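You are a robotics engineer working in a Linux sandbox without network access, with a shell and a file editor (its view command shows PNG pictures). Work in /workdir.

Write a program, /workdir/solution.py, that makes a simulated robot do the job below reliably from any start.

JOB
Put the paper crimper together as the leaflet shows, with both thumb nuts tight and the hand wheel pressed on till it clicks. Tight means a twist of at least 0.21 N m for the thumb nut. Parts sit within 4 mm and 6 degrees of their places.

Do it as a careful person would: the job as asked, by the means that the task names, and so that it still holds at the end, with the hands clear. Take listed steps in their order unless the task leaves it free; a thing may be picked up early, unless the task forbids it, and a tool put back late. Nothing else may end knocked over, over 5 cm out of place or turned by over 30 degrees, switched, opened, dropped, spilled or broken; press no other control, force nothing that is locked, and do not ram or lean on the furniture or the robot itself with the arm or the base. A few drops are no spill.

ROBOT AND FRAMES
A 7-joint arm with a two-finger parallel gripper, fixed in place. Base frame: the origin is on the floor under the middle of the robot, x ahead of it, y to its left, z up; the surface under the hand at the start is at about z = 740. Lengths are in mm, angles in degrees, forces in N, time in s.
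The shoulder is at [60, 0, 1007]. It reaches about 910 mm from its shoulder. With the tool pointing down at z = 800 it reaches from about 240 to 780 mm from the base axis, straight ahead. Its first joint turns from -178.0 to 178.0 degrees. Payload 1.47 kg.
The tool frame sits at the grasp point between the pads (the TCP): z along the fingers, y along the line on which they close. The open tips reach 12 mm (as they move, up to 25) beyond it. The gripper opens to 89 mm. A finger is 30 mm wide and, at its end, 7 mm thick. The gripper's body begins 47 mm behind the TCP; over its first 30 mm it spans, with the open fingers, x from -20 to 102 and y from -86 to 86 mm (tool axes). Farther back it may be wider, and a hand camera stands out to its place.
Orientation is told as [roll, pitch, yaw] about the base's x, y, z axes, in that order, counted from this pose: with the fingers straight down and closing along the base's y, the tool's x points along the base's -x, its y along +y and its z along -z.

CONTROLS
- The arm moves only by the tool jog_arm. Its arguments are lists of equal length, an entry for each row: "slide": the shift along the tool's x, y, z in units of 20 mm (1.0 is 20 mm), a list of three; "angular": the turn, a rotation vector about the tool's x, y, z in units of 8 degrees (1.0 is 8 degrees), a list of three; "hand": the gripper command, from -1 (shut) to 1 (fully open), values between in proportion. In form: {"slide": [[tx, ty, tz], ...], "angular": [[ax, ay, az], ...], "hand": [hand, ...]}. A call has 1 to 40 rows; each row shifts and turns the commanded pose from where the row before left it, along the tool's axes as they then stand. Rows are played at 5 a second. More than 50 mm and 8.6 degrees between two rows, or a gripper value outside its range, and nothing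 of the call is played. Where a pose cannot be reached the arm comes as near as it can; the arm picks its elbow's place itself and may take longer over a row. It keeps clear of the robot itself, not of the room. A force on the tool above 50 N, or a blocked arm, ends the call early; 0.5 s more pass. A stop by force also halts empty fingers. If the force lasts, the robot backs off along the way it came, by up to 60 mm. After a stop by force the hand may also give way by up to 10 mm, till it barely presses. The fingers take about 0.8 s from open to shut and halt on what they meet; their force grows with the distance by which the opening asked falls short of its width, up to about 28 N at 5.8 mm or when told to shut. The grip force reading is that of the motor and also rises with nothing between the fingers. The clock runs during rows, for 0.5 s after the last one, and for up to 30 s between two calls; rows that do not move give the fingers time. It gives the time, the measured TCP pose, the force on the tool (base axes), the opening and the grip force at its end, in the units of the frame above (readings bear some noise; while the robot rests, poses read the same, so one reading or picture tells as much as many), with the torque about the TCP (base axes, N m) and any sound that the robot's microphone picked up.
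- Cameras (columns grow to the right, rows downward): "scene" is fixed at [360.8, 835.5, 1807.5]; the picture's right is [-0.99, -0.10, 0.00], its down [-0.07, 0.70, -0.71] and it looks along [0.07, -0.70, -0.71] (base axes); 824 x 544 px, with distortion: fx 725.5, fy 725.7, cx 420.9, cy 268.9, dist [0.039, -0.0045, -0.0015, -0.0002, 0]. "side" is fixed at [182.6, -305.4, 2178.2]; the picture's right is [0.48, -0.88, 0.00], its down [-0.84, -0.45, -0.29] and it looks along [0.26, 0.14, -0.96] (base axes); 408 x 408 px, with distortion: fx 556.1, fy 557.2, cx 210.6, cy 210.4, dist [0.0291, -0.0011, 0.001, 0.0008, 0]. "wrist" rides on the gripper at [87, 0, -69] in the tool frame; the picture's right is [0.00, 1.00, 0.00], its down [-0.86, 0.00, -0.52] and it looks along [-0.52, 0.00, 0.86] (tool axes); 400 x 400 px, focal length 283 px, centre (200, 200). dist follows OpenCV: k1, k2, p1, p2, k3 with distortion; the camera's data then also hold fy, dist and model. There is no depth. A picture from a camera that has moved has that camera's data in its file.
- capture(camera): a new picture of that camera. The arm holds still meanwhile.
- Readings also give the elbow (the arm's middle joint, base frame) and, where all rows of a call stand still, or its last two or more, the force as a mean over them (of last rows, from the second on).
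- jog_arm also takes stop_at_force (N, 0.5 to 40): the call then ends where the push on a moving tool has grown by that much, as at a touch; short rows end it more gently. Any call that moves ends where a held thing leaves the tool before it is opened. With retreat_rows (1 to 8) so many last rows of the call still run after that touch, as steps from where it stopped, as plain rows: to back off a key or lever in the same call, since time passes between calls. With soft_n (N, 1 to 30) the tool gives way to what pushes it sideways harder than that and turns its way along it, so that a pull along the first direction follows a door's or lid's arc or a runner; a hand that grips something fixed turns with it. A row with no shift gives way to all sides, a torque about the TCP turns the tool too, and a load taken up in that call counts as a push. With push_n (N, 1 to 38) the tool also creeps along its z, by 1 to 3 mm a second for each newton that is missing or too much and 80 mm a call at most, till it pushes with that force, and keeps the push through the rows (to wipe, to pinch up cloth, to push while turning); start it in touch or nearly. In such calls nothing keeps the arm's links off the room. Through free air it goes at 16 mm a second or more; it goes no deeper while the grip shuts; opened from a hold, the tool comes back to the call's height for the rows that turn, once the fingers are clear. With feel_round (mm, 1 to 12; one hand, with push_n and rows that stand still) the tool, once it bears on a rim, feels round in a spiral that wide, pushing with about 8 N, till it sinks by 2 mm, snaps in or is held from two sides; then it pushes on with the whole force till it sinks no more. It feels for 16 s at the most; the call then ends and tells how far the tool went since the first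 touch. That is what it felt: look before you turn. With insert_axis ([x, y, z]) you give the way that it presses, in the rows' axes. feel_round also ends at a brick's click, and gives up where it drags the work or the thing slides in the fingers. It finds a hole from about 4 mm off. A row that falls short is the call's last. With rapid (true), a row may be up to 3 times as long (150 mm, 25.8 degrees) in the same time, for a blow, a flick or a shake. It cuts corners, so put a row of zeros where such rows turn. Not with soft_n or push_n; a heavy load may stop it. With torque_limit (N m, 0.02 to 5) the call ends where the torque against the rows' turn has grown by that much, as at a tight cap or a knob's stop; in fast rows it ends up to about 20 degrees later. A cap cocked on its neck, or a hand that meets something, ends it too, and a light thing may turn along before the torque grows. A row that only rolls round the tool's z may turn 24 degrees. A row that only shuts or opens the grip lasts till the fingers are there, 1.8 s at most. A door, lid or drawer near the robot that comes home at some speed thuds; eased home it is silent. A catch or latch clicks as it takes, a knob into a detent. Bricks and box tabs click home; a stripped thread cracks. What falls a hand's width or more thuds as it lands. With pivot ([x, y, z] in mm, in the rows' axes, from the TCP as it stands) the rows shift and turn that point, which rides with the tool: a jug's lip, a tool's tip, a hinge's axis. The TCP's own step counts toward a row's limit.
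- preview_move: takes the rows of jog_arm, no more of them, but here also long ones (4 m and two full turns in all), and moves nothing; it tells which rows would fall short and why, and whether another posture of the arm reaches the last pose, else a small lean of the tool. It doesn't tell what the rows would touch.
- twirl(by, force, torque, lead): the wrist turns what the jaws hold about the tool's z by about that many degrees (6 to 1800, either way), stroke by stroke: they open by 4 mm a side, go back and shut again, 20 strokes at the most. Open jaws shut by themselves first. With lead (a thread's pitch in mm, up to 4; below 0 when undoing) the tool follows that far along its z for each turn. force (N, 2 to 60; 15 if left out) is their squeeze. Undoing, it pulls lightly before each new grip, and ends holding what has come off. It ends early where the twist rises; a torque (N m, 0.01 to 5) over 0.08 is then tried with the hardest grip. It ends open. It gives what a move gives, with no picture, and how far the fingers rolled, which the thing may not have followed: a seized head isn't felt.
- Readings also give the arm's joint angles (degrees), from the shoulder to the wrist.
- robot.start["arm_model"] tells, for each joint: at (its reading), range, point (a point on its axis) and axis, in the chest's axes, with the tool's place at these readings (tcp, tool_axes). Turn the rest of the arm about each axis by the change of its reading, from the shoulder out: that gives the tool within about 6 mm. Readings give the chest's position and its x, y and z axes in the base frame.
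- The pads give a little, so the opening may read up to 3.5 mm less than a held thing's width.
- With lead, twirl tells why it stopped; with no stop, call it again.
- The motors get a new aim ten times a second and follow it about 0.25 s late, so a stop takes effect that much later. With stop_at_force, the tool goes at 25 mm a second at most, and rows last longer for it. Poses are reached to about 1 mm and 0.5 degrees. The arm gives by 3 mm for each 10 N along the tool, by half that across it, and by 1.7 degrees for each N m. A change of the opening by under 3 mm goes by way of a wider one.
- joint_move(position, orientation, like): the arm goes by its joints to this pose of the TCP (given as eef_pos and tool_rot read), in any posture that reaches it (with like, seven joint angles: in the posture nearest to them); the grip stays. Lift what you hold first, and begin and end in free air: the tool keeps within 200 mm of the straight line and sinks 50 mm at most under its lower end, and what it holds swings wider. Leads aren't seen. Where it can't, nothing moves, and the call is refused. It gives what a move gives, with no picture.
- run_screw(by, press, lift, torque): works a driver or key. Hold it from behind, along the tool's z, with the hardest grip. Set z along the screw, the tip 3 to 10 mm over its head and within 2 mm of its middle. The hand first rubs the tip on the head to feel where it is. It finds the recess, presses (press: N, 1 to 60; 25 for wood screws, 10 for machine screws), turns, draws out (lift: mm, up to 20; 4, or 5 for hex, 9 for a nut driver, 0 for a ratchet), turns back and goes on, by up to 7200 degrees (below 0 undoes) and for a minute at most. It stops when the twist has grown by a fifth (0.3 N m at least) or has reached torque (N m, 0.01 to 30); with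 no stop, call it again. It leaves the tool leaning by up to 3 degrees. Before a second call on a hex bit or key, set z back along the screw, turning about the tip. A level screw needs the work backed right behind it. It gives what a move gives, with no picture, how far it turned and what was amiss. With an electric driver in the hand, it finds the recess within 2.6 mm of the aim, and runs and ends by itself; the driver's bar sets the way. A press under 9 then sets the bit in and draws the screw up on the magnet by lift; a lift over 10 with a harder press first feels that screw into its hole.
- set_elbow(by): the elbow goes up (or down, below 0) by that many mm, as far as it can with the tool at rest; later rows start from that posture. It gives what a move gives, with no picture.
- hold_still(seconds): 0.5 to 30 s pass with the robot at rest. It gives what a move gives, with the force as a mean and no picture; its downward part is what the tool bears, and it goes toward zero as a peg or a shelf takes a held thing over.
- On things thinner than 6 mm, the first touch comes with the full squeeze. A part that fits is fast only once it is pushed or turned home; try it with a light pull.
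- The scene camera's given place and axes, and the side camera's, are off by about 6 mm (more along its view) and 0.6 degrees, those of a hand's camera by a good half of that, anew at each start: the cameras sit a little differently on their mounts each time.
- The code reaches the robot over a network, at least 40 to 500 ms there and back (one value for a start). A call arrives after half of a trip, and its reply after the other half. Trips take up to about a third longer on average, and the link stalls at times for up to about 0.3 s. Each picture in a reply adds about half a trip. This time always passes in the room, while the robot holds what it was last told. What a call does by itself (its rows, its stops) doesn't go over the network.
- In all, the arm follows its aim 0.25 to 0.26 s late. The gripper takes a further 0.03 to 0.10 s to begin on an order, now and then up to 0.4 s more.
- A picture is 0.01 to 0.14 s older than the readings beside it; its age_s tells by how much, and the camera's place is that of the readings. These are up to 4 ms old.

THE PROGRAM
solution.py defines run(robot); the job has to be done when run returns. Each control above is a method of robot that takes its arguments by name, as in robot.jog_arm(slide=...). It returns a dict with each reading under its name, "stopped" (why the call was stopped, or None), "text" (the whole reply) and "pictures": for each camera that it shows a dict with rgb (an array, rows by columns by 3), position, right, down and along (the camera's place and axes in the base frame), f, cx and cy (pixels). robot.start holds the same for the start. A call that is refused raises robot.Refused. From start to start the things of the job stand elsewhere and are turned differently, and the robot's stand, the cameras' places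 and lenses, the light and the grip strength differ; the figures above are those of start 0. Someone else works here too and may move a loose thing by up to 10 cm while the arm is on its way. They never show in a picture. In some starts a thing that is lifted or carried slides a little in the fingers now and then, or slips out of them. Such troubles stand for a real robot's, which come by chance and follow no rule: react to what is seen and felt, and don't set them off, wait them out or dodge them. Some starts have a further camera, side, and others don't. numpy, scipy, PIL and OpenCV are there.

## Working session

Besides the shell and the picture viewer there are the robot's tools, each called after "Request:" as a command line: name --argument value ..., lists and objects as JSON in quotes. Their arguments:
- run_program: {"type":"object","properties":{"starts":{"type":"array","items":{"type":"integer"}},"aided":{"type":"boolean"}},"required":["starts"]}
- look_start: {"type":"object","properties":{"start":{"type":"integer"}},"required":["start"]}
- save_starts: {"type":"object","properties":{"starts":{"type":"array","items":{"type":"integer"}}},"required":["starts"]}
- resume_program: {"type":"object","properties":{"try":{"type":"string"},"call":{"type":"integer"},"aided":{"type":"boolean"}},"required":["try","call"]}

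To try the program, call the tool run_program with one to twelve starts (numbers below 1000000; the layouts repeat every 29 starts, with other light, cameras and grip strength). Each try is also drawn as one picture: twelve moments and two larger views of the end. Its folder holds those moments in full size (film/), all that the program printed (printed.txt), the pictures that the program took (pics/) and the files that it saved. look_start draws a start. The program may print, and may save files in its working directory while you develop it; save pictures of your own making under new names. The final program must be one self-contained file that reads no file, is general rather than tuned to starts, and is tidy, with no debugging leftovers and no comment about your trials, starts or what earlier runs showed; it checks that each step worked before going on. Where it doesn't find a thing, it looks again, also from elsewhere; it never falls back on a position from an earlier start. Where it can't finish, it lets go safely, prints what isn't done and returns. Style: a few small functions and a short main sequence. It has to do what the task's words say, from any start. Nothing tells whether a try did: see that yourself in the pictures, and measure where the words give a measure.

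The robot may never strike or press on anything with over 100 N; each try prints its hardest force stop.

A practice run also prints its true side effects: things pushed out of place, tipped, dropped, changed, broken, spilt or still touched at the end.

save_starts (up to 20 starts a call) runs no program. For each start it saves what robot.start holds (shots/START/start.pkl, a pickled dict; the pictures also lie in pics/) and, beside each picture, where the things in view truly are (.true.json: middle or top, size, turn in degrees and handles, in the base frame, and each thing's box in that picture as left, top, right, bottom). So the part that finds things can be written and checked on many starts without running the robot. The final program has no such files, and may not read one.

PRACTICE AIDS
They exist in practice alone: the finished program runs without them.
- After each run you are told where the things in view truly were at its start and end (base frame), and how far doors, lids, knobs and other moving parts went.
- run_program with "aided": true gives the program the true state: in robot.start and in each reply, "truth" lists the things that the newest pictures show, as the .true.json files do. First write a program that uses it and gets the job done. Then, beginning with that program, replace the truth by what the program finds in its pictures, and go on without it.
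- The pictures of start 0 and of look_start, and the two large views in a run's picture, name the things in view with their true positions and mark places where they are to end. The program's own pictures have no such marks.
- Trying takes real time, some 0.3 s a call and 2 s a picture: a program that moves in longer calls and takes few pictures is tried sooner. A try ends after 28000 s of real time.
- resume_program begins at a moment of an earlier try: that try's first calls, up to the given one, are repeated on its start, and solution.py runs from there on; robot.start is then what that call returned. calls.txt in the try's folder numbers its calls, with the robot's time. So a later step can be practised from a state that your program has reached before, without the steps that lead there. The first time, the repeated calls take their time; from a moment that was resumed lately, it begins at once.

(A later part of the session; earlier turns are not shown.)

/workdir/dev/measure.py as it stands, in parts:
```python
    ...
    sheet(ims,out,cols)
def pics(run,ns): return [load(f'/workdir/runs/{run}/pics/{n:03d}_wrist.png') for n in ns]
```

```bash
cd /workdir; cat src/30_vision.py
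```

```text
# ---------------------------------------------------------------- pictures

def colour_masks(rgb):
    """Which pixels have each of the kit's colours, with the table taken as grey."""
    image = cv2.GaussianBlur(rgb.astype(np.float32) + 1, (0, 0), .7)
    light = image.mean(2)
    tint = np.median((image / light[..., None])[(light > 60) & (light < 235)], axis=0)
    r, g, b = (image / tint).transpose(2, 0, 1)
    spread = 1 - np.minimum(np.minimum(r, g), b) / np.maximum(np.maximum(r, g), b)
    around = cv2.blur(cv2.morphologyEx(light, cv2.MORPH_CLOSE, np.ones((85, 85))), (31, 31))
    shade = light / np.minimum(around, np.median(light) * 1.1)
    glare = (rgb > 240).any(2) & (rgb > 200).all(2)
    return {"green": (g > 1.05 * r) & (g > 1.08 * b) & (r > .9 * b),
            "brass": (b < .86 * r) & (g - b > .58 * (r - b)) & (g < 1.02 * r) | glare,
            "red": (g < .68 * r) & (np.abs(g - b) < .13 * r),
            "cream": (b < .96 * r) & (b > .65 * r) & (g > .93 * r) & (g < 1.03 * r) | glare,
            "grey": (spread < .18) & (b > .95 * r) & (shade > .4) | glare,
            "black": np.clip(4.2 - 5 * shade, 0, 1) * (spread < .35),
            "glare": glare}


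class View:
    """A picture of the hand camera, with the tool's pose and what may hide things in it."""

    def __init__(self, picture, tool, mount, opening, screens=()):
        self.tool, self.mount, self.opening = tool, mount, opening
        self.focal, self.centre = picture["f"], np.array([picture["cx"], picture["cy"]])
        self.screens = [Thing(finger_shape(round(opening)), tool), *screens]
        self.rgb = np.asarray(picture["rgb"])
        self.size = np.array(self.rgb.shape[1::-1])
        r, g, b = np.float32(self.rgb * (180 / max(np.median(self.rgb), 60))).transpose(2, 0, 1)
        self.image = cv2.GaussianBlur(np.dstack([(r + g + b) / 3, r - g, b - (r + g) / 2]), (0, 0), .5)
        self.colours = colour_masks(self.rgb)

    @property
    def camera(self):
        return self.tool @ self.mount

    @cached_property
    def edge_maps(self):
        """For eight directions, how clear an edge of that direction lies at or beside each pixel."""
        dx, dy = (cv2.Sobel(self.image, cv2.CV_32F, *order) / 8 for order in ((1, 0), (0, 1)))
        xx, yy, xy = (dx * dx).sum(2), (dy * dy).sum(2), (dx * dy).sum(2)
        clarity, angle = (xx + yy) / (xx + yy + 25), np.arctan2(2 * xy, xx - yy) / 2
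        return [cv2.blur(clarity * np.cos(angle - k * np.pi / 8) ** 10, (2, 2)) for k in range(8)]

    def pixels(self, points):
        seen = apply(inv(self.camera), points)
        return seen[:, :2] / np.maximum(seen[:, 2:], 1) * self.focal + self.centre

    def on_level(self, pixels, z):
        rays = np.c_[(np.atleast_2d(pixels) - self.centre) / self.focal, np.ones(np.size(pixels) // 2)]
        rays = rays @ self.camera[:3, :3].T
        return self.camera[:3, 3] + rays * (z - self.camera[2, 3]) / np.minimum(rays[:, 2:], -1e-3)

    def shows(self, points, screened=True):
        """Which of the points lie in the picture, with nothing known before them."""
        uv = self.pixels(points)
        shown = (uv > 2).all(1) & (uv < self.size - 3).all(1)
        for screen in self.screens if screened else ():
            back = inv(screen.pose)
            shown &= ~screen.shape.hides(apply(back, points), apply(back, self.camera[:3, 3]), .4)
        return shown

    def edges(self, shape, T, screened=True):
        """Points, pixels, normals in the picture and weights of the edges that a shape would show."""
        point, tangent, outline = shape.seen_from(apply(inv(T), self.camera[:3, 3]))
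        point, ahead = apply(T, point), apply(T, point + .1 * tangent)
        uv = self.pixels(point)
        along = self.pixels(ahead) - uv
        length = norm(along, axis=1)
        keep = self.shows(point, screened) & (length > .01)
        normal = along[keep, ::-1] * (-1, 1) / length[keep, None]
        weight = length[keep] / length.max(initial=.01) * np.where(outline[keep], 1, .5)
        return point[keep], uv[keep], normal, weight

    def nearest_edge(self, uv, normal, reach):
        """How far along each normal the picture has an edge, and how clear that is (0 to 1)."""
        steps = np.arange(-reach - 1, reach + 1.01, .5)
        profile = 0
        for aside in (-1, 0, 1):
            at = (uv + aside * normal[:, ::-1] * (-1, 1))[:, None] + steps[:, None] * normal[:, None]
            profile += cv2.remap(self.image, at.astype(np.float32), None, cv2.INTER_CUBIC,
                                 borderMode=cv2.BORDER_REPLICATE) / 3
        slope = norm(profile[:, 2:] - profile[:, :-2], axis=2)
        before, here, after, steps = slope[:, :-2], slope[:, 1:-1], slope[:, 2:], steps[2:-2]
        merit = (here >= before) * (here > after) * (here > 2) * np.sqrt(here) * np.exp(-1.4 * (steps / reach) ** 2)
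        best = np.arange(len(uv)), merit.argmax(1)
        fine = .25 * (before - after)[best] / np.minimum((before - 2 * here + after)[best], -1e-6)
        found = merit[best] > 0
        return found * (steps[best[1]] + fine), found * np.minimum(here[best] / 10, 1)

    def silhouette(self, thing, grow=0):
        mask = np.zeros(self.rgb.shape[:2], np.uint8)
        for solid in thing.shape.solids:
            uv = self.pixels(apply(thing.pose, solid)).clip(-5000, 5000)
            cv2.fillConvexPoly(mask, cv2.convexHull(uv.round().astype(np.int32)), 1)
        return cv2.dilate(mask, np.ones((2 * grow + 1,) * 2)) > 0

    def sample(self, image, points):
        u, v = self.pixels(points).round().astype(int).clip(0, self.size - 1).T
        return image[v, u]


# ---------------------------------------------------------------- fitting shapes to pictures

# How far a pose may be off, along and about its axes.
ON_TABLE = np.array([20, 20, 1e-3, 1e-3, 1e-3, 30])
NEAR_TABLE = np.array([20, 20, 8, 1, 1, 5])
ANY_WAY = np.array([20, 20, 20, 18, 18, 25])
UNROLLED = np.array([20, 20, 20, 1e-3, 18, 25])     # it does not show how far a roller has rolled
JUST_GRIPPED = np.array([3, .5, 1e-3, 1e-3, 1e-3, 1e-3])
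IN_FINGERS = np.array([.7, .5, 1.5, 1e-3, 1.5, 1e-3])
IN_SEAT = np.array([2, 2, 2, 2, 2, 2])


def edge_misses(view, shape, T, reach):
    """A shape's edge points, by how many pixels the picture's edges miss them, the weights of the
    misses, and how each changes as its point moves."""
    point, uv, normal, weight = view.edges(shape, T)
    if not len(point):
        return point, weight, weight, point
    miss, clarity = view.nearest_edge(uv, normal, reach)
    seen = apply(inv(view.camera), point)
    rate = np.c_[normal, -(normal * seen[:, :2]).sum(1) / seen[:, 2]] * view.focal / seen[:, 2:]
    return point, miss, weight * clarity, rate @ view.camera[:3, :3].T


def sensitivity(point, rate, axes):
    """How the misses change as the points shift along and turn about the given axes."""
    rate = rate @ axes[:3, :3]
    return np.c_[rate, np.radians(np.cross(apply(inv(axes), point), rate))]


def robust_step(rows, miss, weight, reach, moved, spread):
    """The step that best removes the misses, where strays count little and a prior holds it back."""
    step, prior = np.zeros(len(spread)), 1 / spread ** 2
    for _ in range(6):
        w = weight / (1 + ((miss - rows @ step) / (.25 * reach)) ** 2)
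        step = np.linalg.solve(rows.T @ (rows * w[:, None]) + np.diag(prior), rows.T @ (w * miss) - prior * moved)
    return step


def fit(views, shape, T, spread=ON_TABLE, axes=None, reaches=(4, 3, 2, 1.5, 1.5)):
    """Moves the pose T till the shape's edges lie on those of the views."""
    axes = pose(apply(T, shape.middle)) if axes is None else axes
    moved = np.zeros(6)
    for reach in reaches:
        now = axes @ twist(moved) @ inv(axes) @ T
        point, miss, weight, rate = map(np.concatenate, zip(*(edge_misses(v, shape, now, reach) for v in views)))
        moved += robust_step(sensitivity(point, rate, axes @ twist(moved)), miss, weight, reach, moved, spread)
    return axes @ twist(moved) @ inv(axes) @ T


def match(views, shape, T):
    """How much of a shape's edges in sight the pictures bear out, and how much is in sight."""
    borne = total = 0
    for view in views:
        _, uv, normal, weight = view.edges(shape, T)
        if len(uv) >= 20:
            miss, clarity = view.nearest_edge(uv, normal, 2)
            borne, total = borne + weight @ (clarity * np.exp(-(miss / .9) ** 2)), total + weight.sum()
    return borne, total


def support(views, shape, T):
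    borne, total = match(views, shape, T)
    return borne / max(total, 1)


def likeness(views, shape, T):
    """How well a part at this pose agrees with the pictures in outline and colour, from 0 to 1."""
    core = apply(T, shape.core)
    coloured = np.concatenate([view.sample(view.colours[shape.colour], core[view.shows(core)]) for view in views])
    return support(views, shape, T) * min(1, 2 * coloured.sum() / max(len(coloured), 1))


def best_part(views, kind, poses):
    """The part at that pose which explains most of the pictures; a plain side fits more easily than a rich one."""
    parts = [Thing(kind.shape, T, kind, likeness(views, kind.shape, T)) for T in poses]
    return max(parts, key=lambda part: (part.score - .3) * match(views, kind.shape, part.pose)[1], default=None)


def calibrate(views, frame, guess):
    """Fits the camera's mount and the frame's pose together, to views of the frame from many sides."""
    moved, spread = np.r_[guess[:3], 0, 0, 0, guess[3:], 0, 0, 0, 0], np.r_[5, 5, 8, .6, .6, .6, ON_TABLE]
    for reach in (6, 5, 4, 3, 2, 2, 1.5, 1.5, 1.5, 1.5):
        here, found = frame @ twist(moved[6:]), []
        for view in views:
            view.mount = CAMERA_MOUNT @ twist(moved[:6])
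            point, miss, weight, rate = edge_misses(view, FRAME, here, reach)
            found.append((np.c_[-sensitivity(point, rate, view.camera), sensitivity(point, rate, here)], miss, weight))
        moved += robust_step(*map(np.concatenate, zip(*found)), reach, moved, spread)
    return CAMERA_MOUNT @ twist(moved[:6]), frame @ twist(moved[6:])


# ---------------------------------------------------------------- searching pictures

def search(view, shape, poses, radius, keep=3):
    """Slides the shape's edges at each of the poses over the picture; gives the best placings."""
    layers = np.float32([*view.edge_maps, view.colours.get(shape.colour, 0 * view.edge_maps[0])])
    layers = np.pad(layers, ((0, 0), (radius, radius), (radius, radius)))
    windows = np.lib.stride_tricks.sliding_window_view(layers, (2 * radius + 1,) * 2, axis=(1, 2))
    found = []
    for T in poses:
        _, uv, normal, weight = view.edges(shape, T, screened=False)
        core = apply(T, shape.core[::3])
        core = view.pixels(core[view.shows(core, screened=False)]).round().astype(int)
        if len(uv) < 20:
            continue
        some = slice(None, None, 1 + len(uv) // 200)
        u, v = uv[some].round().astype(int).T
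        direction = (np.arctan2(normal[some, 1], normal[some, 0]) * 8 / np.pi).round().astype(int) % 8
        merit = np.tensordot(weight[some] / weight[some].sum(), windows[direction, v, u], 1)
        merit += .4 * windows[8, core[:, 1], core[:, 0]].sum(0) / max(len(core), 1)
        middle = apply(T, shape.middle)
        offset = np.array(np.unravel_index(merit.argmax(), merit.shape))[::-1] - radius
        moved = view.on_level(view.pixels([middle]) + offset, middle[2])[0]
        found.append((merit.max(), pose(moved - middle) @ T))
    return [T for _, T in sorted(found, key=lambda item: -item[0])[:keep]]


def lying_at(kind, xy, yaw, rest=None):
    """The pose of a part with its middle over xy: as it is laid out, or resting in another way."""
    T = turn(z=yaw) @ (np.eye(4) if rest is None else rest)
    lowest = apply(T, kind.shape.corners)[:, 2].min() - (kind.raised if rest is None else 0)
    return pose([*(xy - apply(T, kind.shape.middle)[:2]), TABLE - lowest]) @ T


def placings(view, kind, T, radius):
    """The likeliest poses of a part that rests as at T, but at any heading and up to radius (mm) away."""
    middle = apply(T, kind.shape.middle)
    scale = view.focal / norm(view.camera[:3, 3] - middle)
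    step = min(10, np.degrees(4.5 / (scale * kind.shape.high[0])))
    yaws = np.arange(0, kind.symmetry if abs(T[2, 2]) > .99 else 360, step)
    poses = [pose(middle) @ turn(z=yaw) @ pose(-middle) @ T for yaw in yaws]
    return search(view, kind.shape, poses, int(radius * scale) + 1)


def part_on_table(views, kind, xy, radius, rests, guess=None):
    """The best part of a kind that lies round xy in one of these ways, or near a guess."""
    starts = [lying_at(kind, xy, 0, rest) for rest in rests] + ([] if guess is None else [guess])
    poses = [T for start in starts for T in placings(views[0], kind, start, radius)] + starts[len(rests):]
    return best_part(views, kind, [fit(views, kind.shape, T) for T in poses])


def find_parts(views, kinds, free, fallen):
    """All likely parts of these kinds on the table, among the free pixels of the first view."""
    view, found = views[0], []
    scale = view.focal / (view.camera[2, 3] - TABLE)
    for kind in kinds:
        cue, size = np.float32(view.colours[kind.shape.colour]), min((kind.shape.high - kind.shape.low)[:2]) * scale
        radius, left = 6 + .6 * kind.shape.high[0], free.copy()
        if kind.shape.colour == "grey":     # like the table, so only glare and edges with grey on both sides tell
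            cue = 2 * np.max(view.edge_maps, axis=0) * cv2.erode(cue, np.ones((7, 7))) + view.colours["glare"]
            radius += 12
        for _ in range(kind.count + 5):
            dense = cv2.GaussianBlur(cue * left, (0, 0), .45 * size)
            v, u = np.unravel_index((dense * left).argmax(), dense.shape)
            if dense[v, u] < .15:
                break
            xy = view.on_level((u, v), TABLE + kind.raised + kind.shape.middle[2])[0, :2]
            part = part_on_table(views, kind, xy, radius, (None, *kind.fallen * fallen))
            left &= cv2.circle(np.ones(left.shape, np.uint8), (int(u), int(v)), int(.6 * size), 0, -1) > 0
            if part and part.score > .3:
                part.score *= view.shows(apply(part.pose, kind.shape.core)).mean()
                left &= ~view.silhouette(part, 3)
                found.append(part)
                if part.score > .5:
                    free = free & ~view.silhouette(part, 3)
    return found


def odd_spot(views, shape, xy, known):
    """The point round xy at which the views show most of the shape's colour that no known thing accounts for."""
    grid, votes = np.mgrid[-100:101:4, -100:101:4, 6:120:4].reshape(3, -1).T + (*xy, TABLE), 1
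    for thing in known:
        grid = grid[thing.distance(grid) > 4]
    for view in views:
        odd = view.colours[shape.colour] > .5
        if shape.colour == "grey":
            odd &= np.any([view.silhouette(thing) for thing in known], axis=0)
        for thing in known:
            if thing.shape.colour in (shape.colour, None):
                odd &= ~view.silhouette(thing, 1)
        votes = votes * (.05 + view.sample(cv2.GaussianBlur(np.float32(odd), (0, 0), .6 * shape.high[0]), grid))
    return grid[votes.argmax()]


def find_stray(views, kind, spot, guesses):
    """The best part of a kind that lies any way, on or against other things: near a spot or one of the guesses."""
    tilts = [turn(), turn(y=30), turn(y=-30)] + ([] if kind in (DRIVE, ROLLER, WHEEL) else [turn(x=35), turn(x=-35)])
    starts = [pose(spot) @ tilt @ rest @ pose(-kind.shape.middle) for tilt in tilts for rest in (UPRIGHT, *kind.fallen)]
    poses = [T for view, start in product(views, [*starts, *guesses])
             for T in placings(view, kind, start, kind.shape.high[0])[:1]]
    spread, reaches = UNROLLED if kind in (DRIVE, ROLLER) else ANY_WAY, (10, 8, 6, 4, 3, 2, 2, 1.5, 1.5)
    return best_part(views, kind, [fit(views, kind.shape, T, spread, T @ pose(kind.shape.middle), reaches)
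                                   for T in [*guesses, *poses]])


def shows_hole(view, T):
    """Whether the wheel's face toward -x has the hole, judged by the face in sight; None if neither is."""
    eye = apply(inv(T), view.camera[:3, 3]) - WHEEL.shape.middle
    face = np.copysign(WHEEL.shape.high[0], eye[0])
    disc = np.vstack([polygon(r, 16) for r in range(1, 9)])
    points = apply(T, np.insert(disc, 0, face, axis=1) + WHEEL.shape.middle)
    if abs(eye[0]) < .4 * norm(eye) or not view.shows(points).all():
        return None
    colour, shading = view.sample(view.image, points)[:, :2], np.c_[np.ones(len(disc)), disc, disc ** 2, disc.prod(1)]
    detail = colour - shading @ np.linalg.lstsq(shading, colour, rcond=None)[0]
    return bool((norm(detail.std(0)) > .085 * norm(colour.mean(0))) == (face < 0))


def right_way_round(view, kind, T):
    """Turns a pose about if the wheel's hole or the drive roller's long end shows at the other end."""
    turned = T @ turn(z=180)
    if kind is DRIVE:
        return turned if support([view], SHAFT_END, turned) > support([view], SHAFT_END, T) + .1 else T
    return turned if kind is WHEEL and shows_hole(view, T) is False else T


def find_frame(view):
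    """The frame stands where a picture from above is greenest in the size of its plate."""
    size = int(140 * view.focal / (view.camera[2, 3] - TABLE))
    dense = cv2.blur(view.colours["green"].astype(np.float32), (size, size), borderType=cv2.BORDER_CONSTANT)
    v, u = np.unravel_index(dense.argmax(), dense.shape)
    middle = pose(view.on_level((u, v), TABLE)[0])
    poses = search(view, FRAME, [middle @ turn(z=yaw) for yaw in range(-45, 46, 3)], size // 2)
    frames = [fit([view], FRAME, T) for T in poses]
    return max(frames, key=lambda T: support([view], FRAME, T), default=None)


def rough_errors(views, frame):
    """The camera's shift on its mount and the frame's on the table that explain where the frame seems to be."""
    rows, errors = [], []
    for view in views:
        poses = search(view, FRAME, [frame @ shift(z=z) for z in (-12, -6, 0, 6, 12)], 45)
        poses = [fit([view], FRAME, T, NEAR_TABLE) for T in poses]
        seen = max(poses, key=lambda T: support([view], FRAME, T), default=frame)
        rows += [*np.c_[-(inv(frame) @ view.camera)[:3, :3], np.eye(3, 2)]]
        errors += [*(inv(frame) @ seen)[:3, 3]]
    return np.linalg.lstsq(rows, errors, rcond=None)[0]


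def find_leaflet(views, near):
    """The leaflet that stands near this point and faces the robot."""
    def merit(T):
        return match(views, LEAFLET, T)[0]

    poses = [pose(near + (0, y, 0)) @ turn(z=yaw) for y in (-60, 0, 60) for yaw in range(-24, 25, 2)]
    best = max((fit(views, LEAFLET, T) for view in views for T in search(view, LEAFLET, poses, 45)),
               key=merit, default=poses[len(poses) // 2])
    return max((fit(views, LEAFLET, best @ shift(x, y)) for x in (-14, -7, 0) for y in range(-24, 25, 8)), key=merit)


def find_wall(view, frame):
    """The y of the table's right edge, where a wall stands."""
    ys = np.arange(frame[1, 3] - 380, view.on_level((view.size[0] - 8, 100), TABLE)[0, 1], -1)
    uv = view.pixels([(x, y, TABLE) for y in ys for x in range(560, 860, 10)]).reshape(len(ys), -1, 2)
    light = cv2.remap(view.image, np.float32(uv), None, cv2.INTER_LINEAR, borderMode=cv2.BORDER_REPLICATE)[..., 0]
    step = np.median(np.abs(light[4:] - light[:-4]), axis=1)
    return ys[np.argmax(step > .7 * step.max()) + 2] if step.max() > 5 else ys[-1]
```

View /workdir/runs/032_start606/film.png

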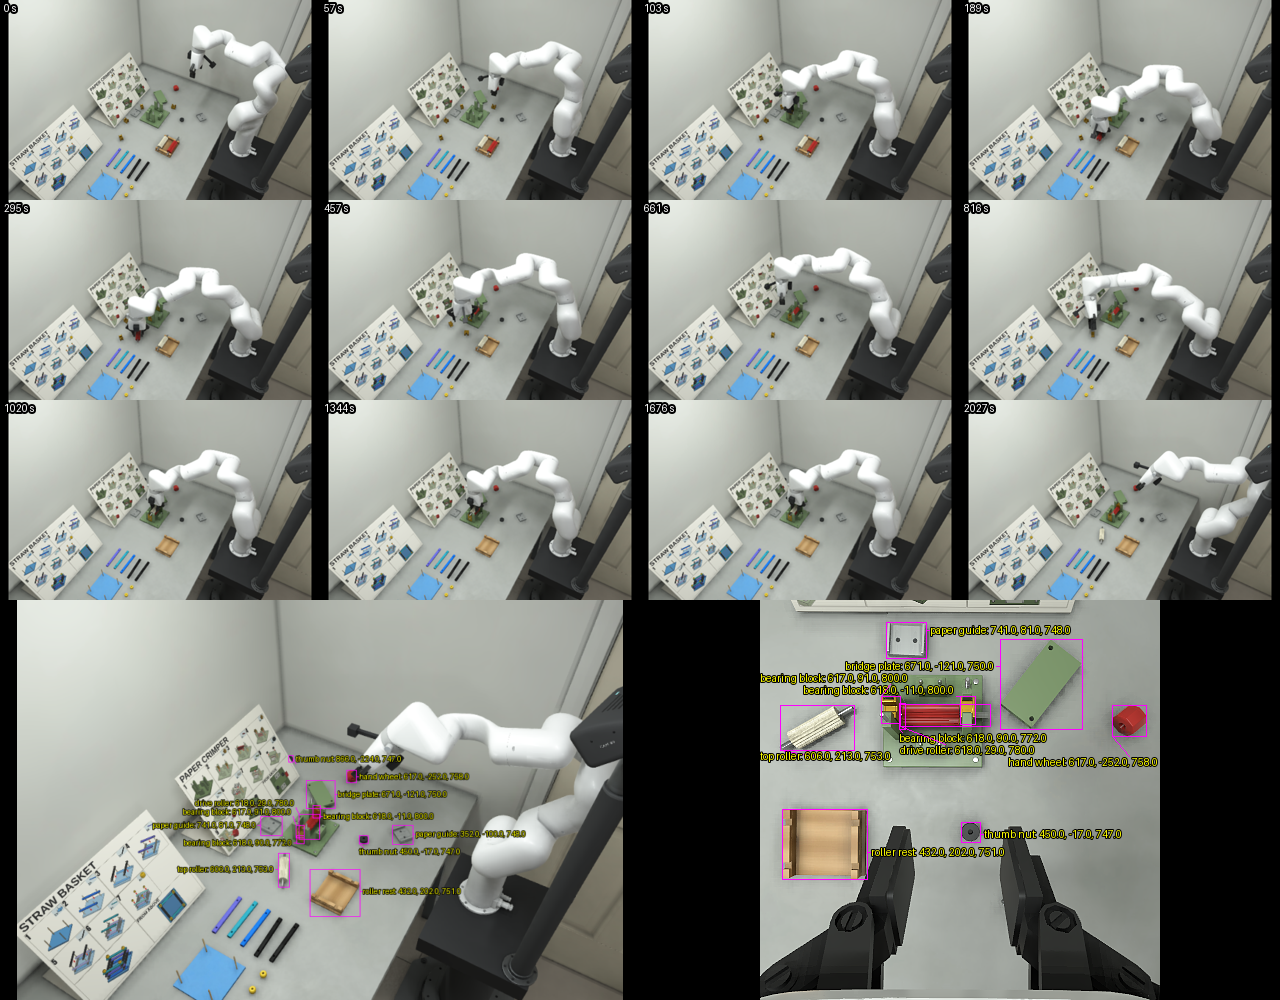

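```bash
cd /workdir; head -5 runs/032_start606/calls.txt; wc -l runs/032_start606/calls.txt; grep -n "feel" runs/032_start606/calls.txt | cut -c1-200 | head -30; ls runs/032_start606/pics | head -5; ls runs/032_start606/pics | grep png | tr '\n' ' ' | sed 's/_wrist.png//g' | cut -c1-1500
```

```text
1 2.4 s joint_move
2 5.0 s joint_move
3 5.3 s capture
4 7.8 s joint_move
5 8.1 s capture
1047 runs/032_start606/calls.txt
000_scene.json
000_scene.png
000_side.json
000_side.png
000_wrist.json
000_scene.png 000_side.png 000 003 006 009 011 013 017 020 022 027 034 041 045 051 054 059 065 070 073 080 082 088 095 099 1006 1008 1011 1014 1020 1025 1029 1032 103 1047 1049 1052 1055 1061 1066 1070 1079 1081 1085 1088 1092 1097 109 1101 1104 111 117 123 128 139 142 147 150 155 160 165 168 180 183 188 191 195 201 205 208 214 217 222 227 230 235 238 242 246 250 255 264 266 269 272 275 288 292 294 297 300 306 322 328 332 343 346 349 352 355 360 365 368 373 375 381 399 404 411 414 417 421 426 431 436 441 445 450 455 458 463 466 471 477 481 484 487 490 495 498 513 521 538 544 549 552 557 559 564 569 575 578 593 596 599 602 606 611 615 618 634 637 640 643 647 652 657 660 674 677 681 684 688 693 697 700 715 718 721 724 728 733 737 740 755 758 761 764 768 773 777 780 795 797 800 803 808 813 817 820 835 837 840 843 847 852 857 860 875 877 880 883 889 894 898 901 916 918 921 924 930 935 939 942 953 955 958 961 964 978 983 989 992 
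```

```bash
cd /workdir; sed -n 525,640p runs/032_start606/calls.txt | tr '\n' ';' | sed 's/joint_move/J/g; s/jog_arm/jog/g; s/capture/C/g'; cat > dev/ps.py <<'E'
"""ps.py RUN n,n,n [cols] [crop l,t,r,b] [scale] -> v/a.png: sheet of the run's own wrist pictures"""
import sys, cv2, numpy as np, glob
run=sys.argv[1]; ns=[int(n) for n in sys.argv[2].split(',')]
cols=int(sys.argv[3]) if len(sys.argv)>3 else 4
crop=[int(v) for v in sys.argv[4].split(',')] if len(sys.argv)>4 and sys.argv[4]!='-' else [0,0,400,400]
sc=float(sys.argv[5]) if len(sys.argv)>5 else 1
ims=[]
for n in ns:
    im=cv2.imread(f'runs/{run}/pics/{n:03d}_wrist.png')[crop[1]:crop[3],crop[0]:crop[2]]
    im=cv2.resize(im,None,fx=sc,fy=sc,interpolation=cv2.INTER_CUBIC if sc>1 else cv2.INTER_AREA)
    cv2.putText(im,str(n),(4,16),0,.55,(0,0,255),2); ims.append(im)
while len(ims)%cols: ims.append(0*ims[0])
cv2.imwrite('v/a.png',np.vstack([np.hstack(ims[i:i+cols]) for i in range(0,len(ims),cols)]))
E
python dev/ps.py 032_start606 544,549,552,557,559,564,569,575,578,611,615,618 4 - 0.9
```

```text
525 920.9 s jog;526 921.9 s jog;527 939.5 s jog;528 942.8 s jog;529 944.4 s J;530 945.6 s J;531 948.6 s jog;532 951.1 s jog;533 952.4 s jog;534 955.4 s jog;535 957.0 s jog;536 959.6 s J;537 959.9 s C;538 962.4 s J;539 964.7 s J;540 965.0 s C;541 967.4 s J;542 969.7 s J;543 970.0 s C;544 972.4 s J;545 974.5 s J;546 974.8 s C;547 976.6 s jog;548 979.5 s J;549 982.2 s J;550 982.5 s C;551 984.0 s J;552 986.9 s jog;553 987.9 s J;554 989.4 s jog;555 989.7 s C;556 992.9 s jog;557 994.1 s J;558 995.5 s J;559 995.8 s C;560 997.2 s J;561 998.3 s J;562 998.6 s C;563 999.9 s J;564 1001.6 s jog;565 1002.7 s jog;566 1020.4 s jog;567 1023.6 s jog;568 1024.7 s J;569 1026.8 s J;570 1028.0 s J;571 1031.8 s jog;572 1034.2 s jog;573 1035.5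 s jog;574 1038.5 s jog;575 1040.2 s jog;576 1042.6 s J;577 1042.9 s C;578 1045.4 s J;579 1047.6 s J;580 1047.9 s C;581 1050.3 s J;582 1052.5 s J;583 1052.8 s C;584 1055.1 s J;585 1057.2 s J;586 1057.6 s C;587 1059.4 s jog;588 1062.2 s J;589 1065.0 s J;590 1065.3 s C;591 1067.1 s J;592 1069.9 s jog;593 1070.9 s J;594 1072.4 s jog;595 1072.7 s C;596 1076.0 s jog;597 1077.2 s J;598 1078.6 s J;599 1078.9 s C;600 1080.3 s J;601 1081.4 s J;602 1081.8 s C;603 1083.0 s J;604 1084.9 s jog;605 1085.9 s jog;606 1103.5 s jog;607 1106.7 s jog;608 1108.1 s J;609 1109.3 s J;610 1112.3 s jog;611 1114.7 s jog;612 1116.1 s jog;613 1119.2 s jog;614 1120.6 s jog;615 1123.0 s J;616 1123.5 s C;617 1125.8 s J;618 1128.0 s J;619 1128.3 s C;620 1130.7 s J;621 1132.8 s J;622 1133.2 s C;623 1135.6 s J;624 1137.8 s J;625 1138.1 s C;626 1139.8 s jog;627 1142.6 s J;628 1145.5 s J;629 1145.8 s C;630 1147.5 s J;631 1150.3 s jog;632 1151.4 s J;633 1152.8 s jog;634 1153.1 s C;635 1156.3 s jog;636 1157.6 s J;637 1159.1 s J;638 1159.5 s C;639 1160.8 s J;640 1161.9 s J;
```

View /workdir/v/a.png

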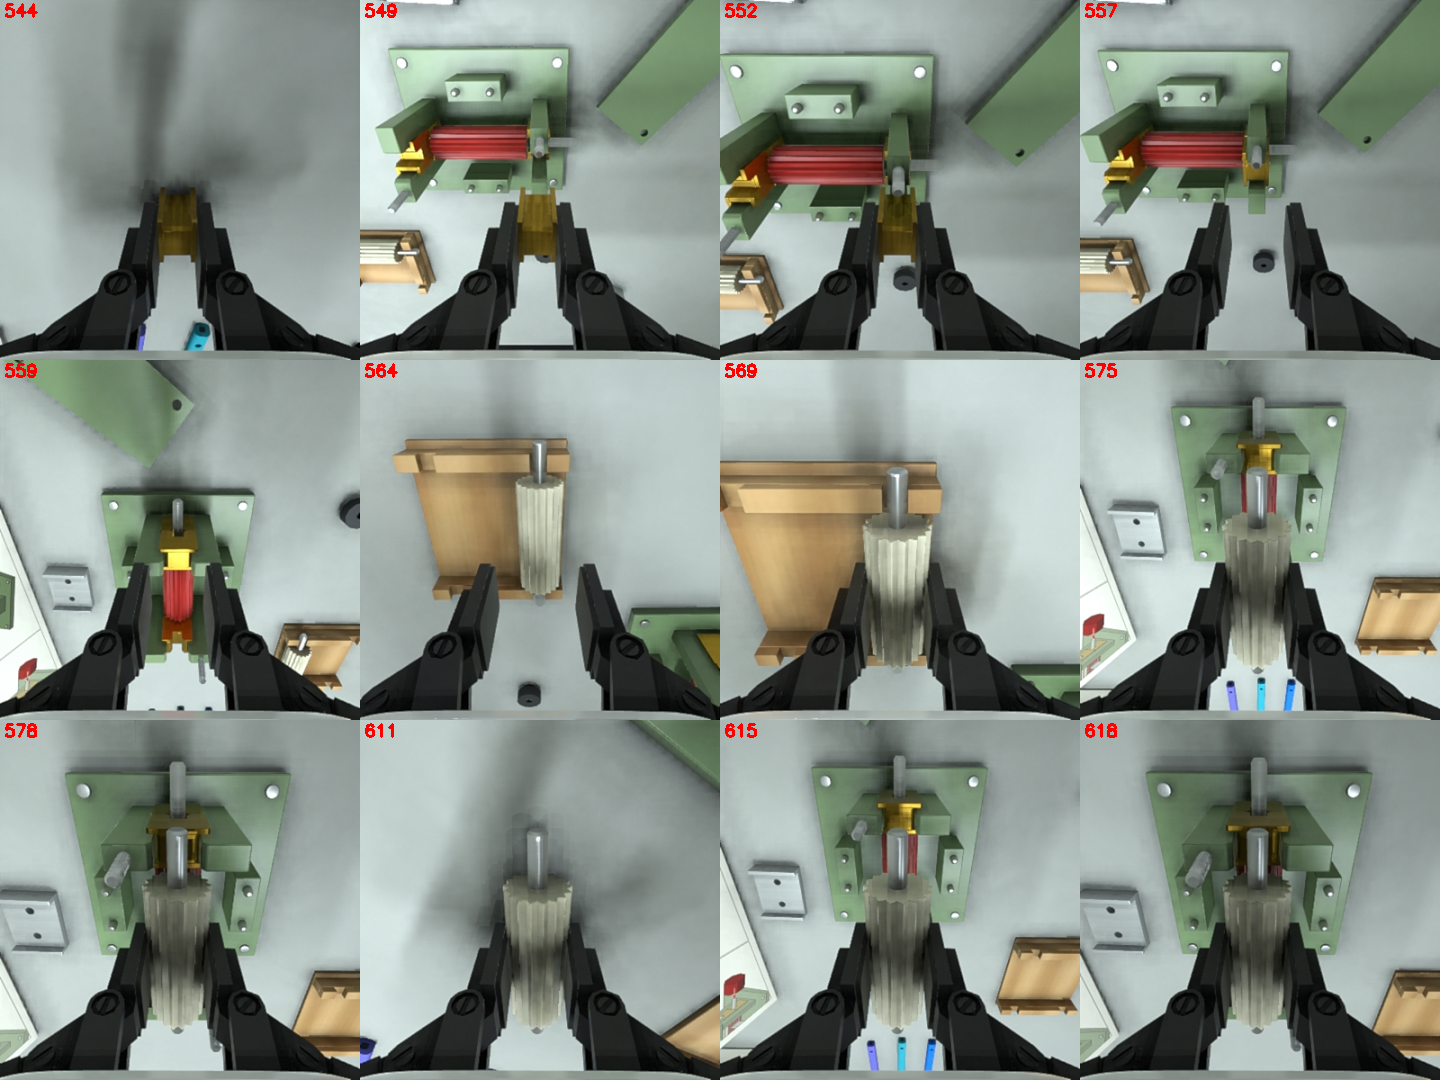

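```bash
cd /workdir; python dev/ps.py 032_start606 466,471,477,481,484,487,490,495,498,513,521,538 4 - 0.9; cp v/a.png v/b.png; python dev/ps.py 032_start606 538,544,557,559,445,450,463,466 4 120,130,280,300 2.2
```

```text
(no output)
```

View /workdir/v/b.png

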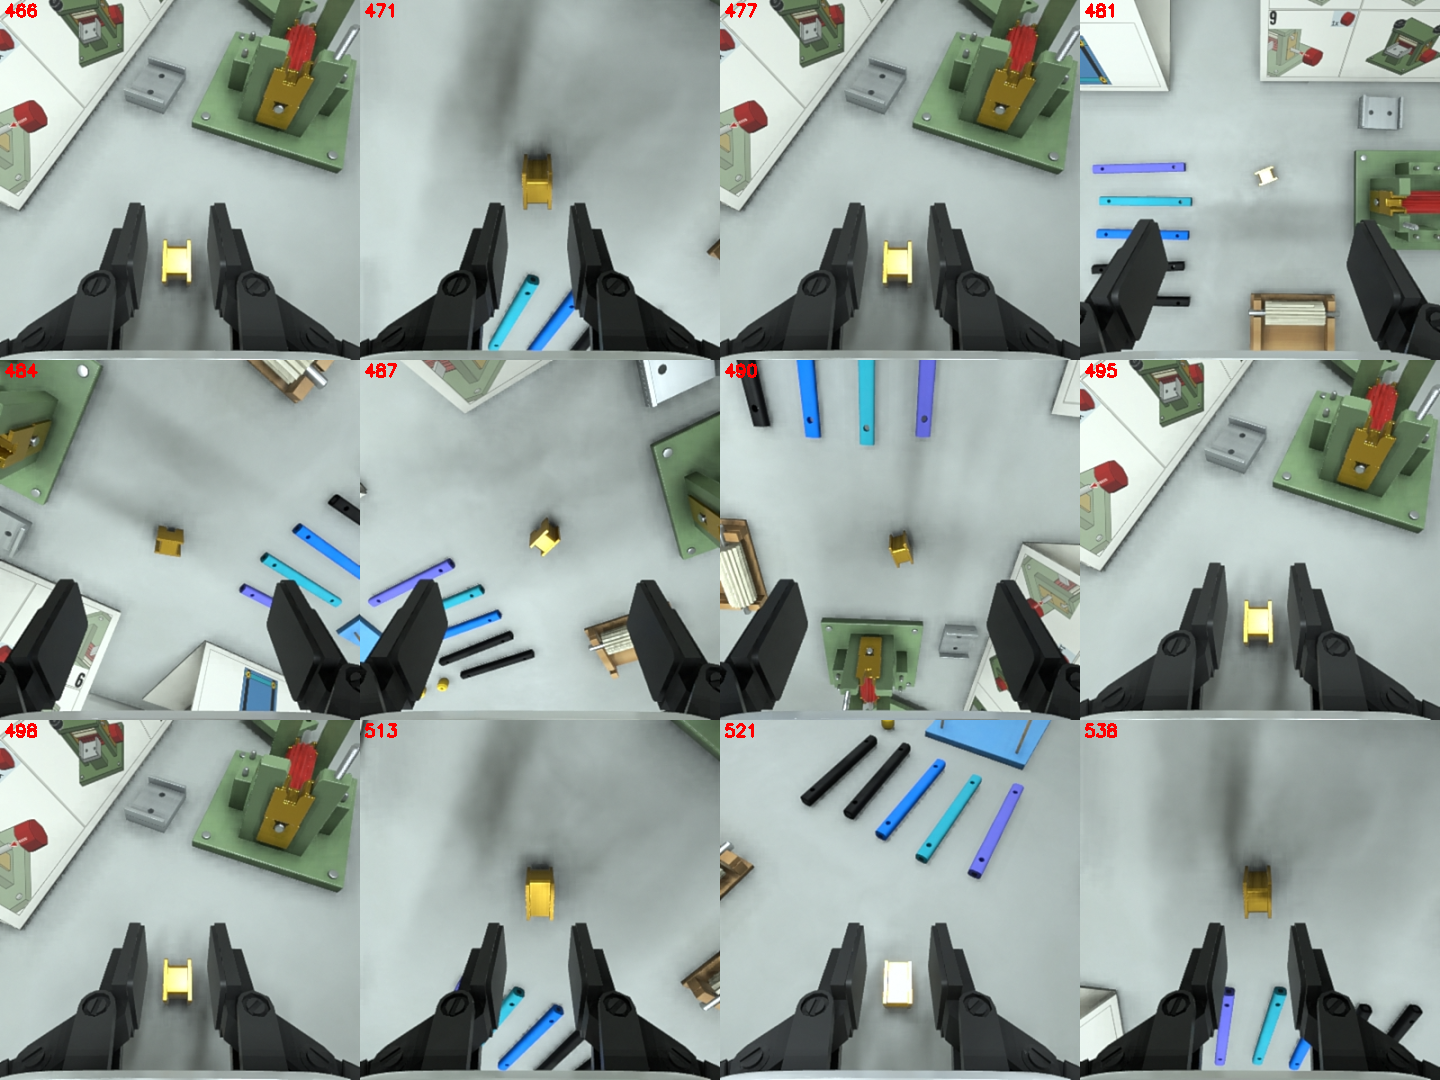

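View /workdir/v/a.png

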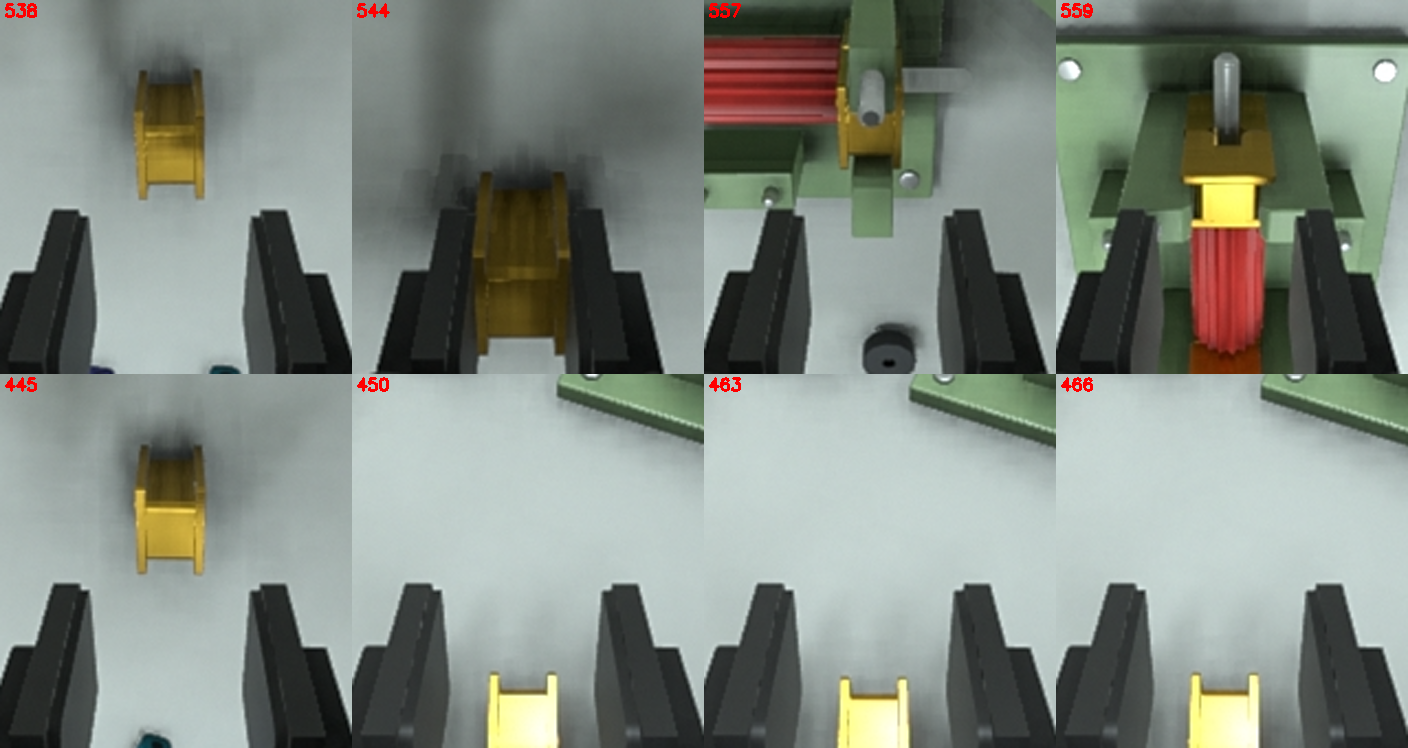

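```bash
cd /workdir; python dev/ps.py 032_start606 006,088,099,117,128,142,160,183,208,238,264,288,306,322,332,343,360,365,373,381,399,404,411,414,417,421,426,431,436,441 6 - 0.62; cp v/a.png v/b.png;  ls runs/032_start610/pics | grep png | tr '\n' ' ' | sed 's/_wrist.png//g' | cut -c1-1500; tail -90 runs/032_start610/calls.txt | tr '\n' ';' | sed 's/joint_move/J/g; s/jog_arm/jog/g; s/capture/C/g'
```

```text
000_scene.png 000_side.png 000 003 006 008 011 013 017 020 022 027 034 038 041 048 050 055 062 066 077 081 086 090 094 100 105 108 115 117 122 127 132 135 141 145 150 156 159 163 168 171 174 179 184 187 193 195 199 205 209 212 218 221 224 230 234 238 243 245 250 255 258 261 267 269 274 280 284 287 293 296 297 300 301 304 309 314 318 321 334 337 341 355 360 363 366 375 377 382 396 400 405 414 416 419 421 425 427 431 433 437 439 442 444 449 452 456 459 463 466 469 472 476 479 482 486 490 493 496 499 504 507 510 513 519 522 525 528 533 536 539 542 548 550 553 556 561 563 566 569 574 576 579 583 
440 1120.5 s C;441 1123.1 s J;442 1125.3 s J;443 1125.7 s C;444 1128.1 s J;445 1130.3 s J;446 1130.7 s C;447 1135.2 s jog;448 1137.8 s jog;449 1140.0 s J;450 1142.1 s J;451 1142.5 s C;452 1145.1 s J;453 1147.4 s J;454 1147.8 s C;455 1150.3 s J;456 1152.6 s J;457 1153.0 s C;458 1155.4 s J;459 1157.8 s J;460 1158.1 s C;461 1163.0 s jog;462 1165.6 s jog;463 1167.9 s J;464 1170.1 s J;465 1170.5 s C;466 1173.0 s J;467 1175.1 s J;468 1175.5 s C;469 1178.0 s J;470 1180.3 s J;471 1180.7 s C;472 1183.1 s J;473 1185.3 s J;474 1185.7 s C;475 1190.3 s jog;476 1193.0 s jog;477 1195.3 s J;478 1197.6 s J;479 1198.0 s C;480 1200.3 s J;481 1202.5 s J;482 1202.8 s C;483 1205.3 s J;484 1207.6 s J;485 1208.0 s C;486 1210.4 s J;487 1212.6 s J;488 1212.9 s C;489 1217.6 s jog;490 1220.4 s jog;491 1222.8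 s J;492 1225.2 s J;493 1225.6 s C;494 1228.8 s J;495 1229.2 s C;496 1231.7 s J;497 1233.9 s J;498 1234.3 s C;499 1236.7 s J;500 1239.0 s J;501 1239.4 s C;502 1244.3 s jog;503 1247.2 s jog;504 1249.7 s J;505 1252.2 s J;506 1252.5 s C;507 1255.6 s J;508 1256.0 s C;509 1258.5 s J;510 1260.7 s J;511 1261.1 s C;512 1263.5 s J;513 1265.7 s J;514 1266.1 s C;515 1270.8 s jog;516 1273.9 s jog;517 1276.5 s J;518 1279.0 s J;519 1279.5 s C;520 1282.4 s J;521 1282.8 s C;522 1285.3 s J;523 1287.6 s J;524 1288.0 s C;525 1290.4 s J;526 1292.6 s J;527 1293.0 s C;528 1298.3 s jog;529 1302.8 s J;
```

View /workdir/v/b.png

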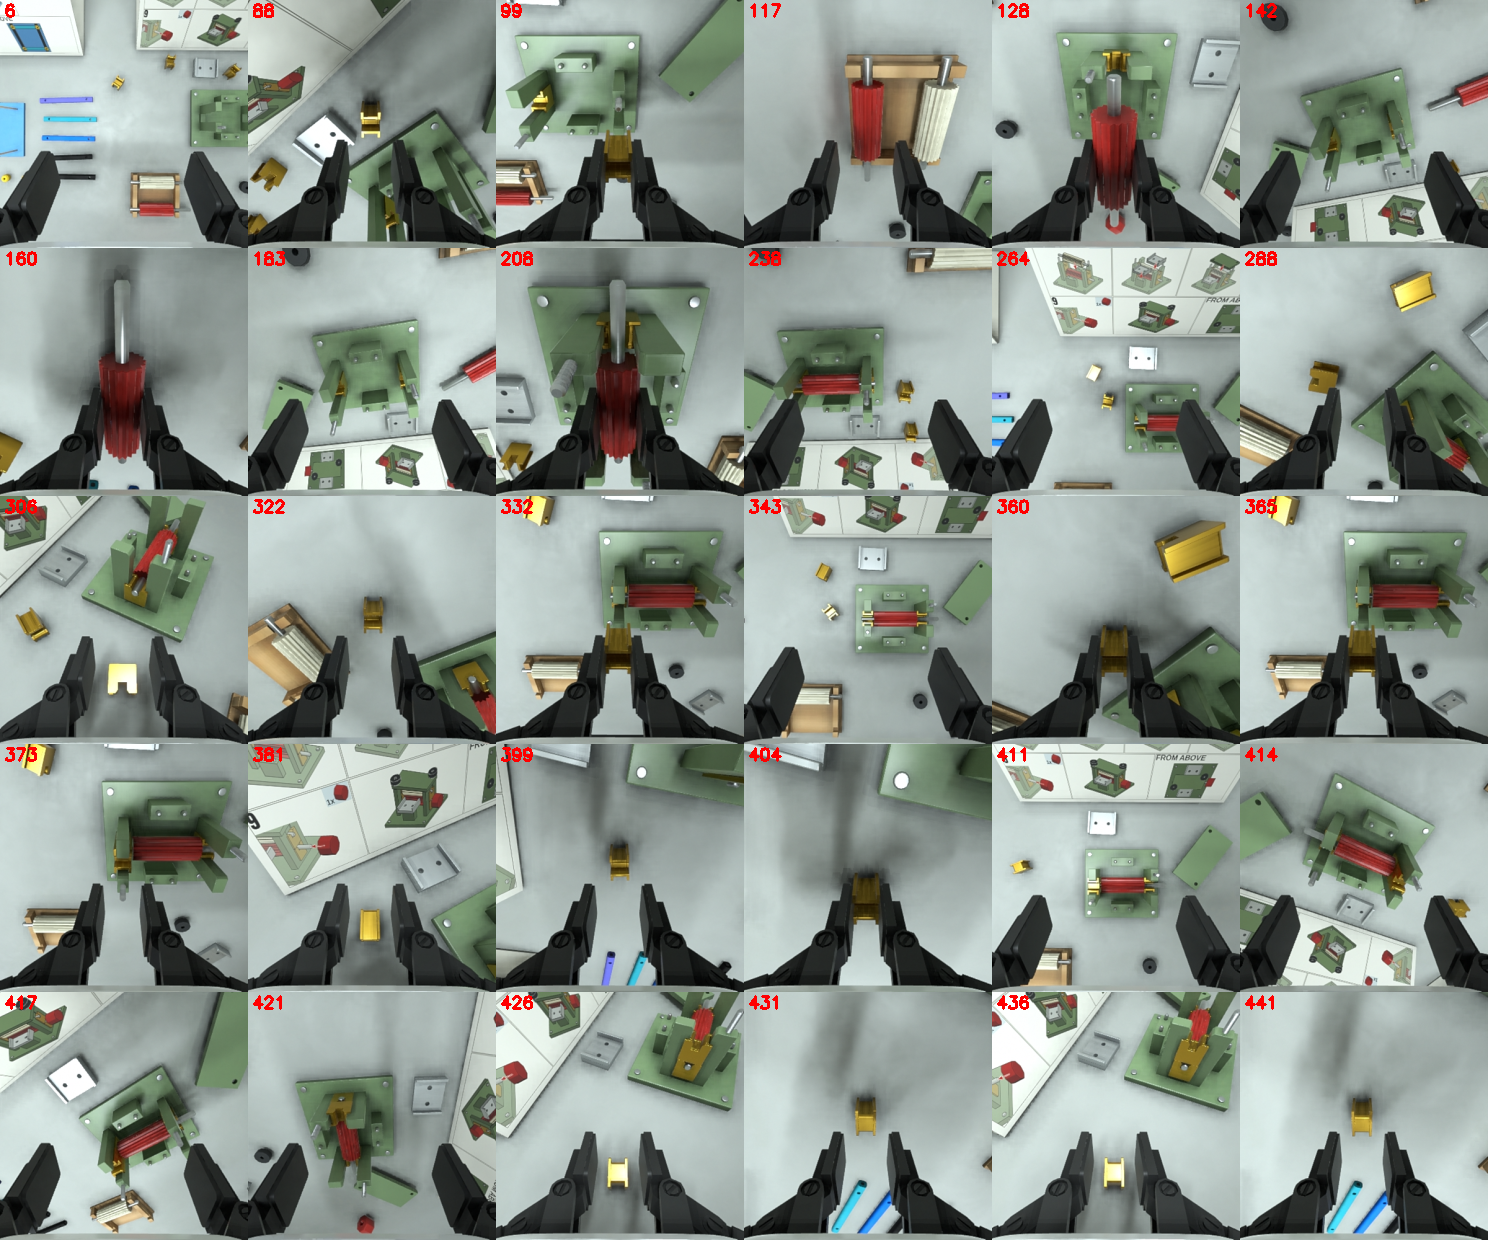

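```bash
cd /workdir; python dev/ps.py 032_start610 304,309,314,318,321,334,337,341,355,360,363,366,375,377,382,396,400,405,414,416,419,421,425,427 6 - 0.62; sed -n 268,385p runs/032_start610/calls.txt | tr '\n' ';' | sed 's/joint_move/J/g; s/jog_arm/jog/g; s/capture/C/g; s/ s / /g'
```

```text
268 467.3 C;269 469.1 J;270 472.0 jog;271 473.1 J;272 474.7 jog;273 475.1 C;274 478.4 jog;275 479.8 J;276 481.7 J;277 482.1 C;278 483.5 J;279 484.6 J;280 485.0 C;281 486.3 J;282 487.9 jog;283 489.0 jog;284 491.9 jog;285 552.6 twirl;286 612.5 twirl;287 666.9 twirl;288 669.0 jog;289 669.4 C;290 671.9 J;291 674.2 J;292 674.6 C;293 677.1 jog;294 679.9 J;295 681.1 J;296 681.5 C;297 683.6 J;298 686.5 jog;299 687.6 J;300 689.0 jog;301 692.3 jog;302 694.2 J;303 697.3 jog;304 699.8 jog;305 701.1 jog;306 704.3 jog;307 705.9 jog;308 708.2 J;309 708.6 C;310 710.5 J;311 713.4 jog;312 714.5 J;313 716.0 jog;314 716.4 C;315 719.8 jog;316 721.6 J;317 722.0 C;318 723.4 J;319 724.5 J;320 724.9 C;321 726.2 J;322 727.8 jog;323 790.2 twirl;324 850.3 twirl;325 882.9 twirl;326 885.1 jog;327 885.6 C;328 888.1 J;329 888.5 C;330 891.5 jog;331 894.1 J;332 895.3 J;333 895.7 C;334 897.7 J;335 900.6 jog;336 901.7 J;337 903.1 jog;338 906.3 jog;339 909.1 J;340 912.0 jog;341 914.5 jog;342 915.8 jog;343 919.0 jog;344 920.3 jog;345 922.8 J;346 925.2 J;347 925.6 C;348 927.3 jog;349 930.2 J;350 933.0 J;351 933.4 C;352 935.3 J;353 938.2 jog;354 939.3 J;355 941.3 jog;356 941.6 C;357 945.0 jog;358 947.8 J;359 949.1 jog;360 953.0 jog;361 955.0 jog;362 957.1 J;363 959.3 J;364 959.7 C;365 962.9 J;366 963.3 C;367 965.6 J;368 967.8 J;369 968.2 C;370 970.7 J;371 971.1 C;372 985.8 jog;373 988.2 jog;374 991.0 J;375 991.5 C;376 994.4 J;377 994.8 C;378 997.2 J;379 999.4 J;380 999.8 C;381 1002.3 J;382 1002.7 C;383 1007.4 jog;384 1009.8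 jog;385 1012.9 J;
```

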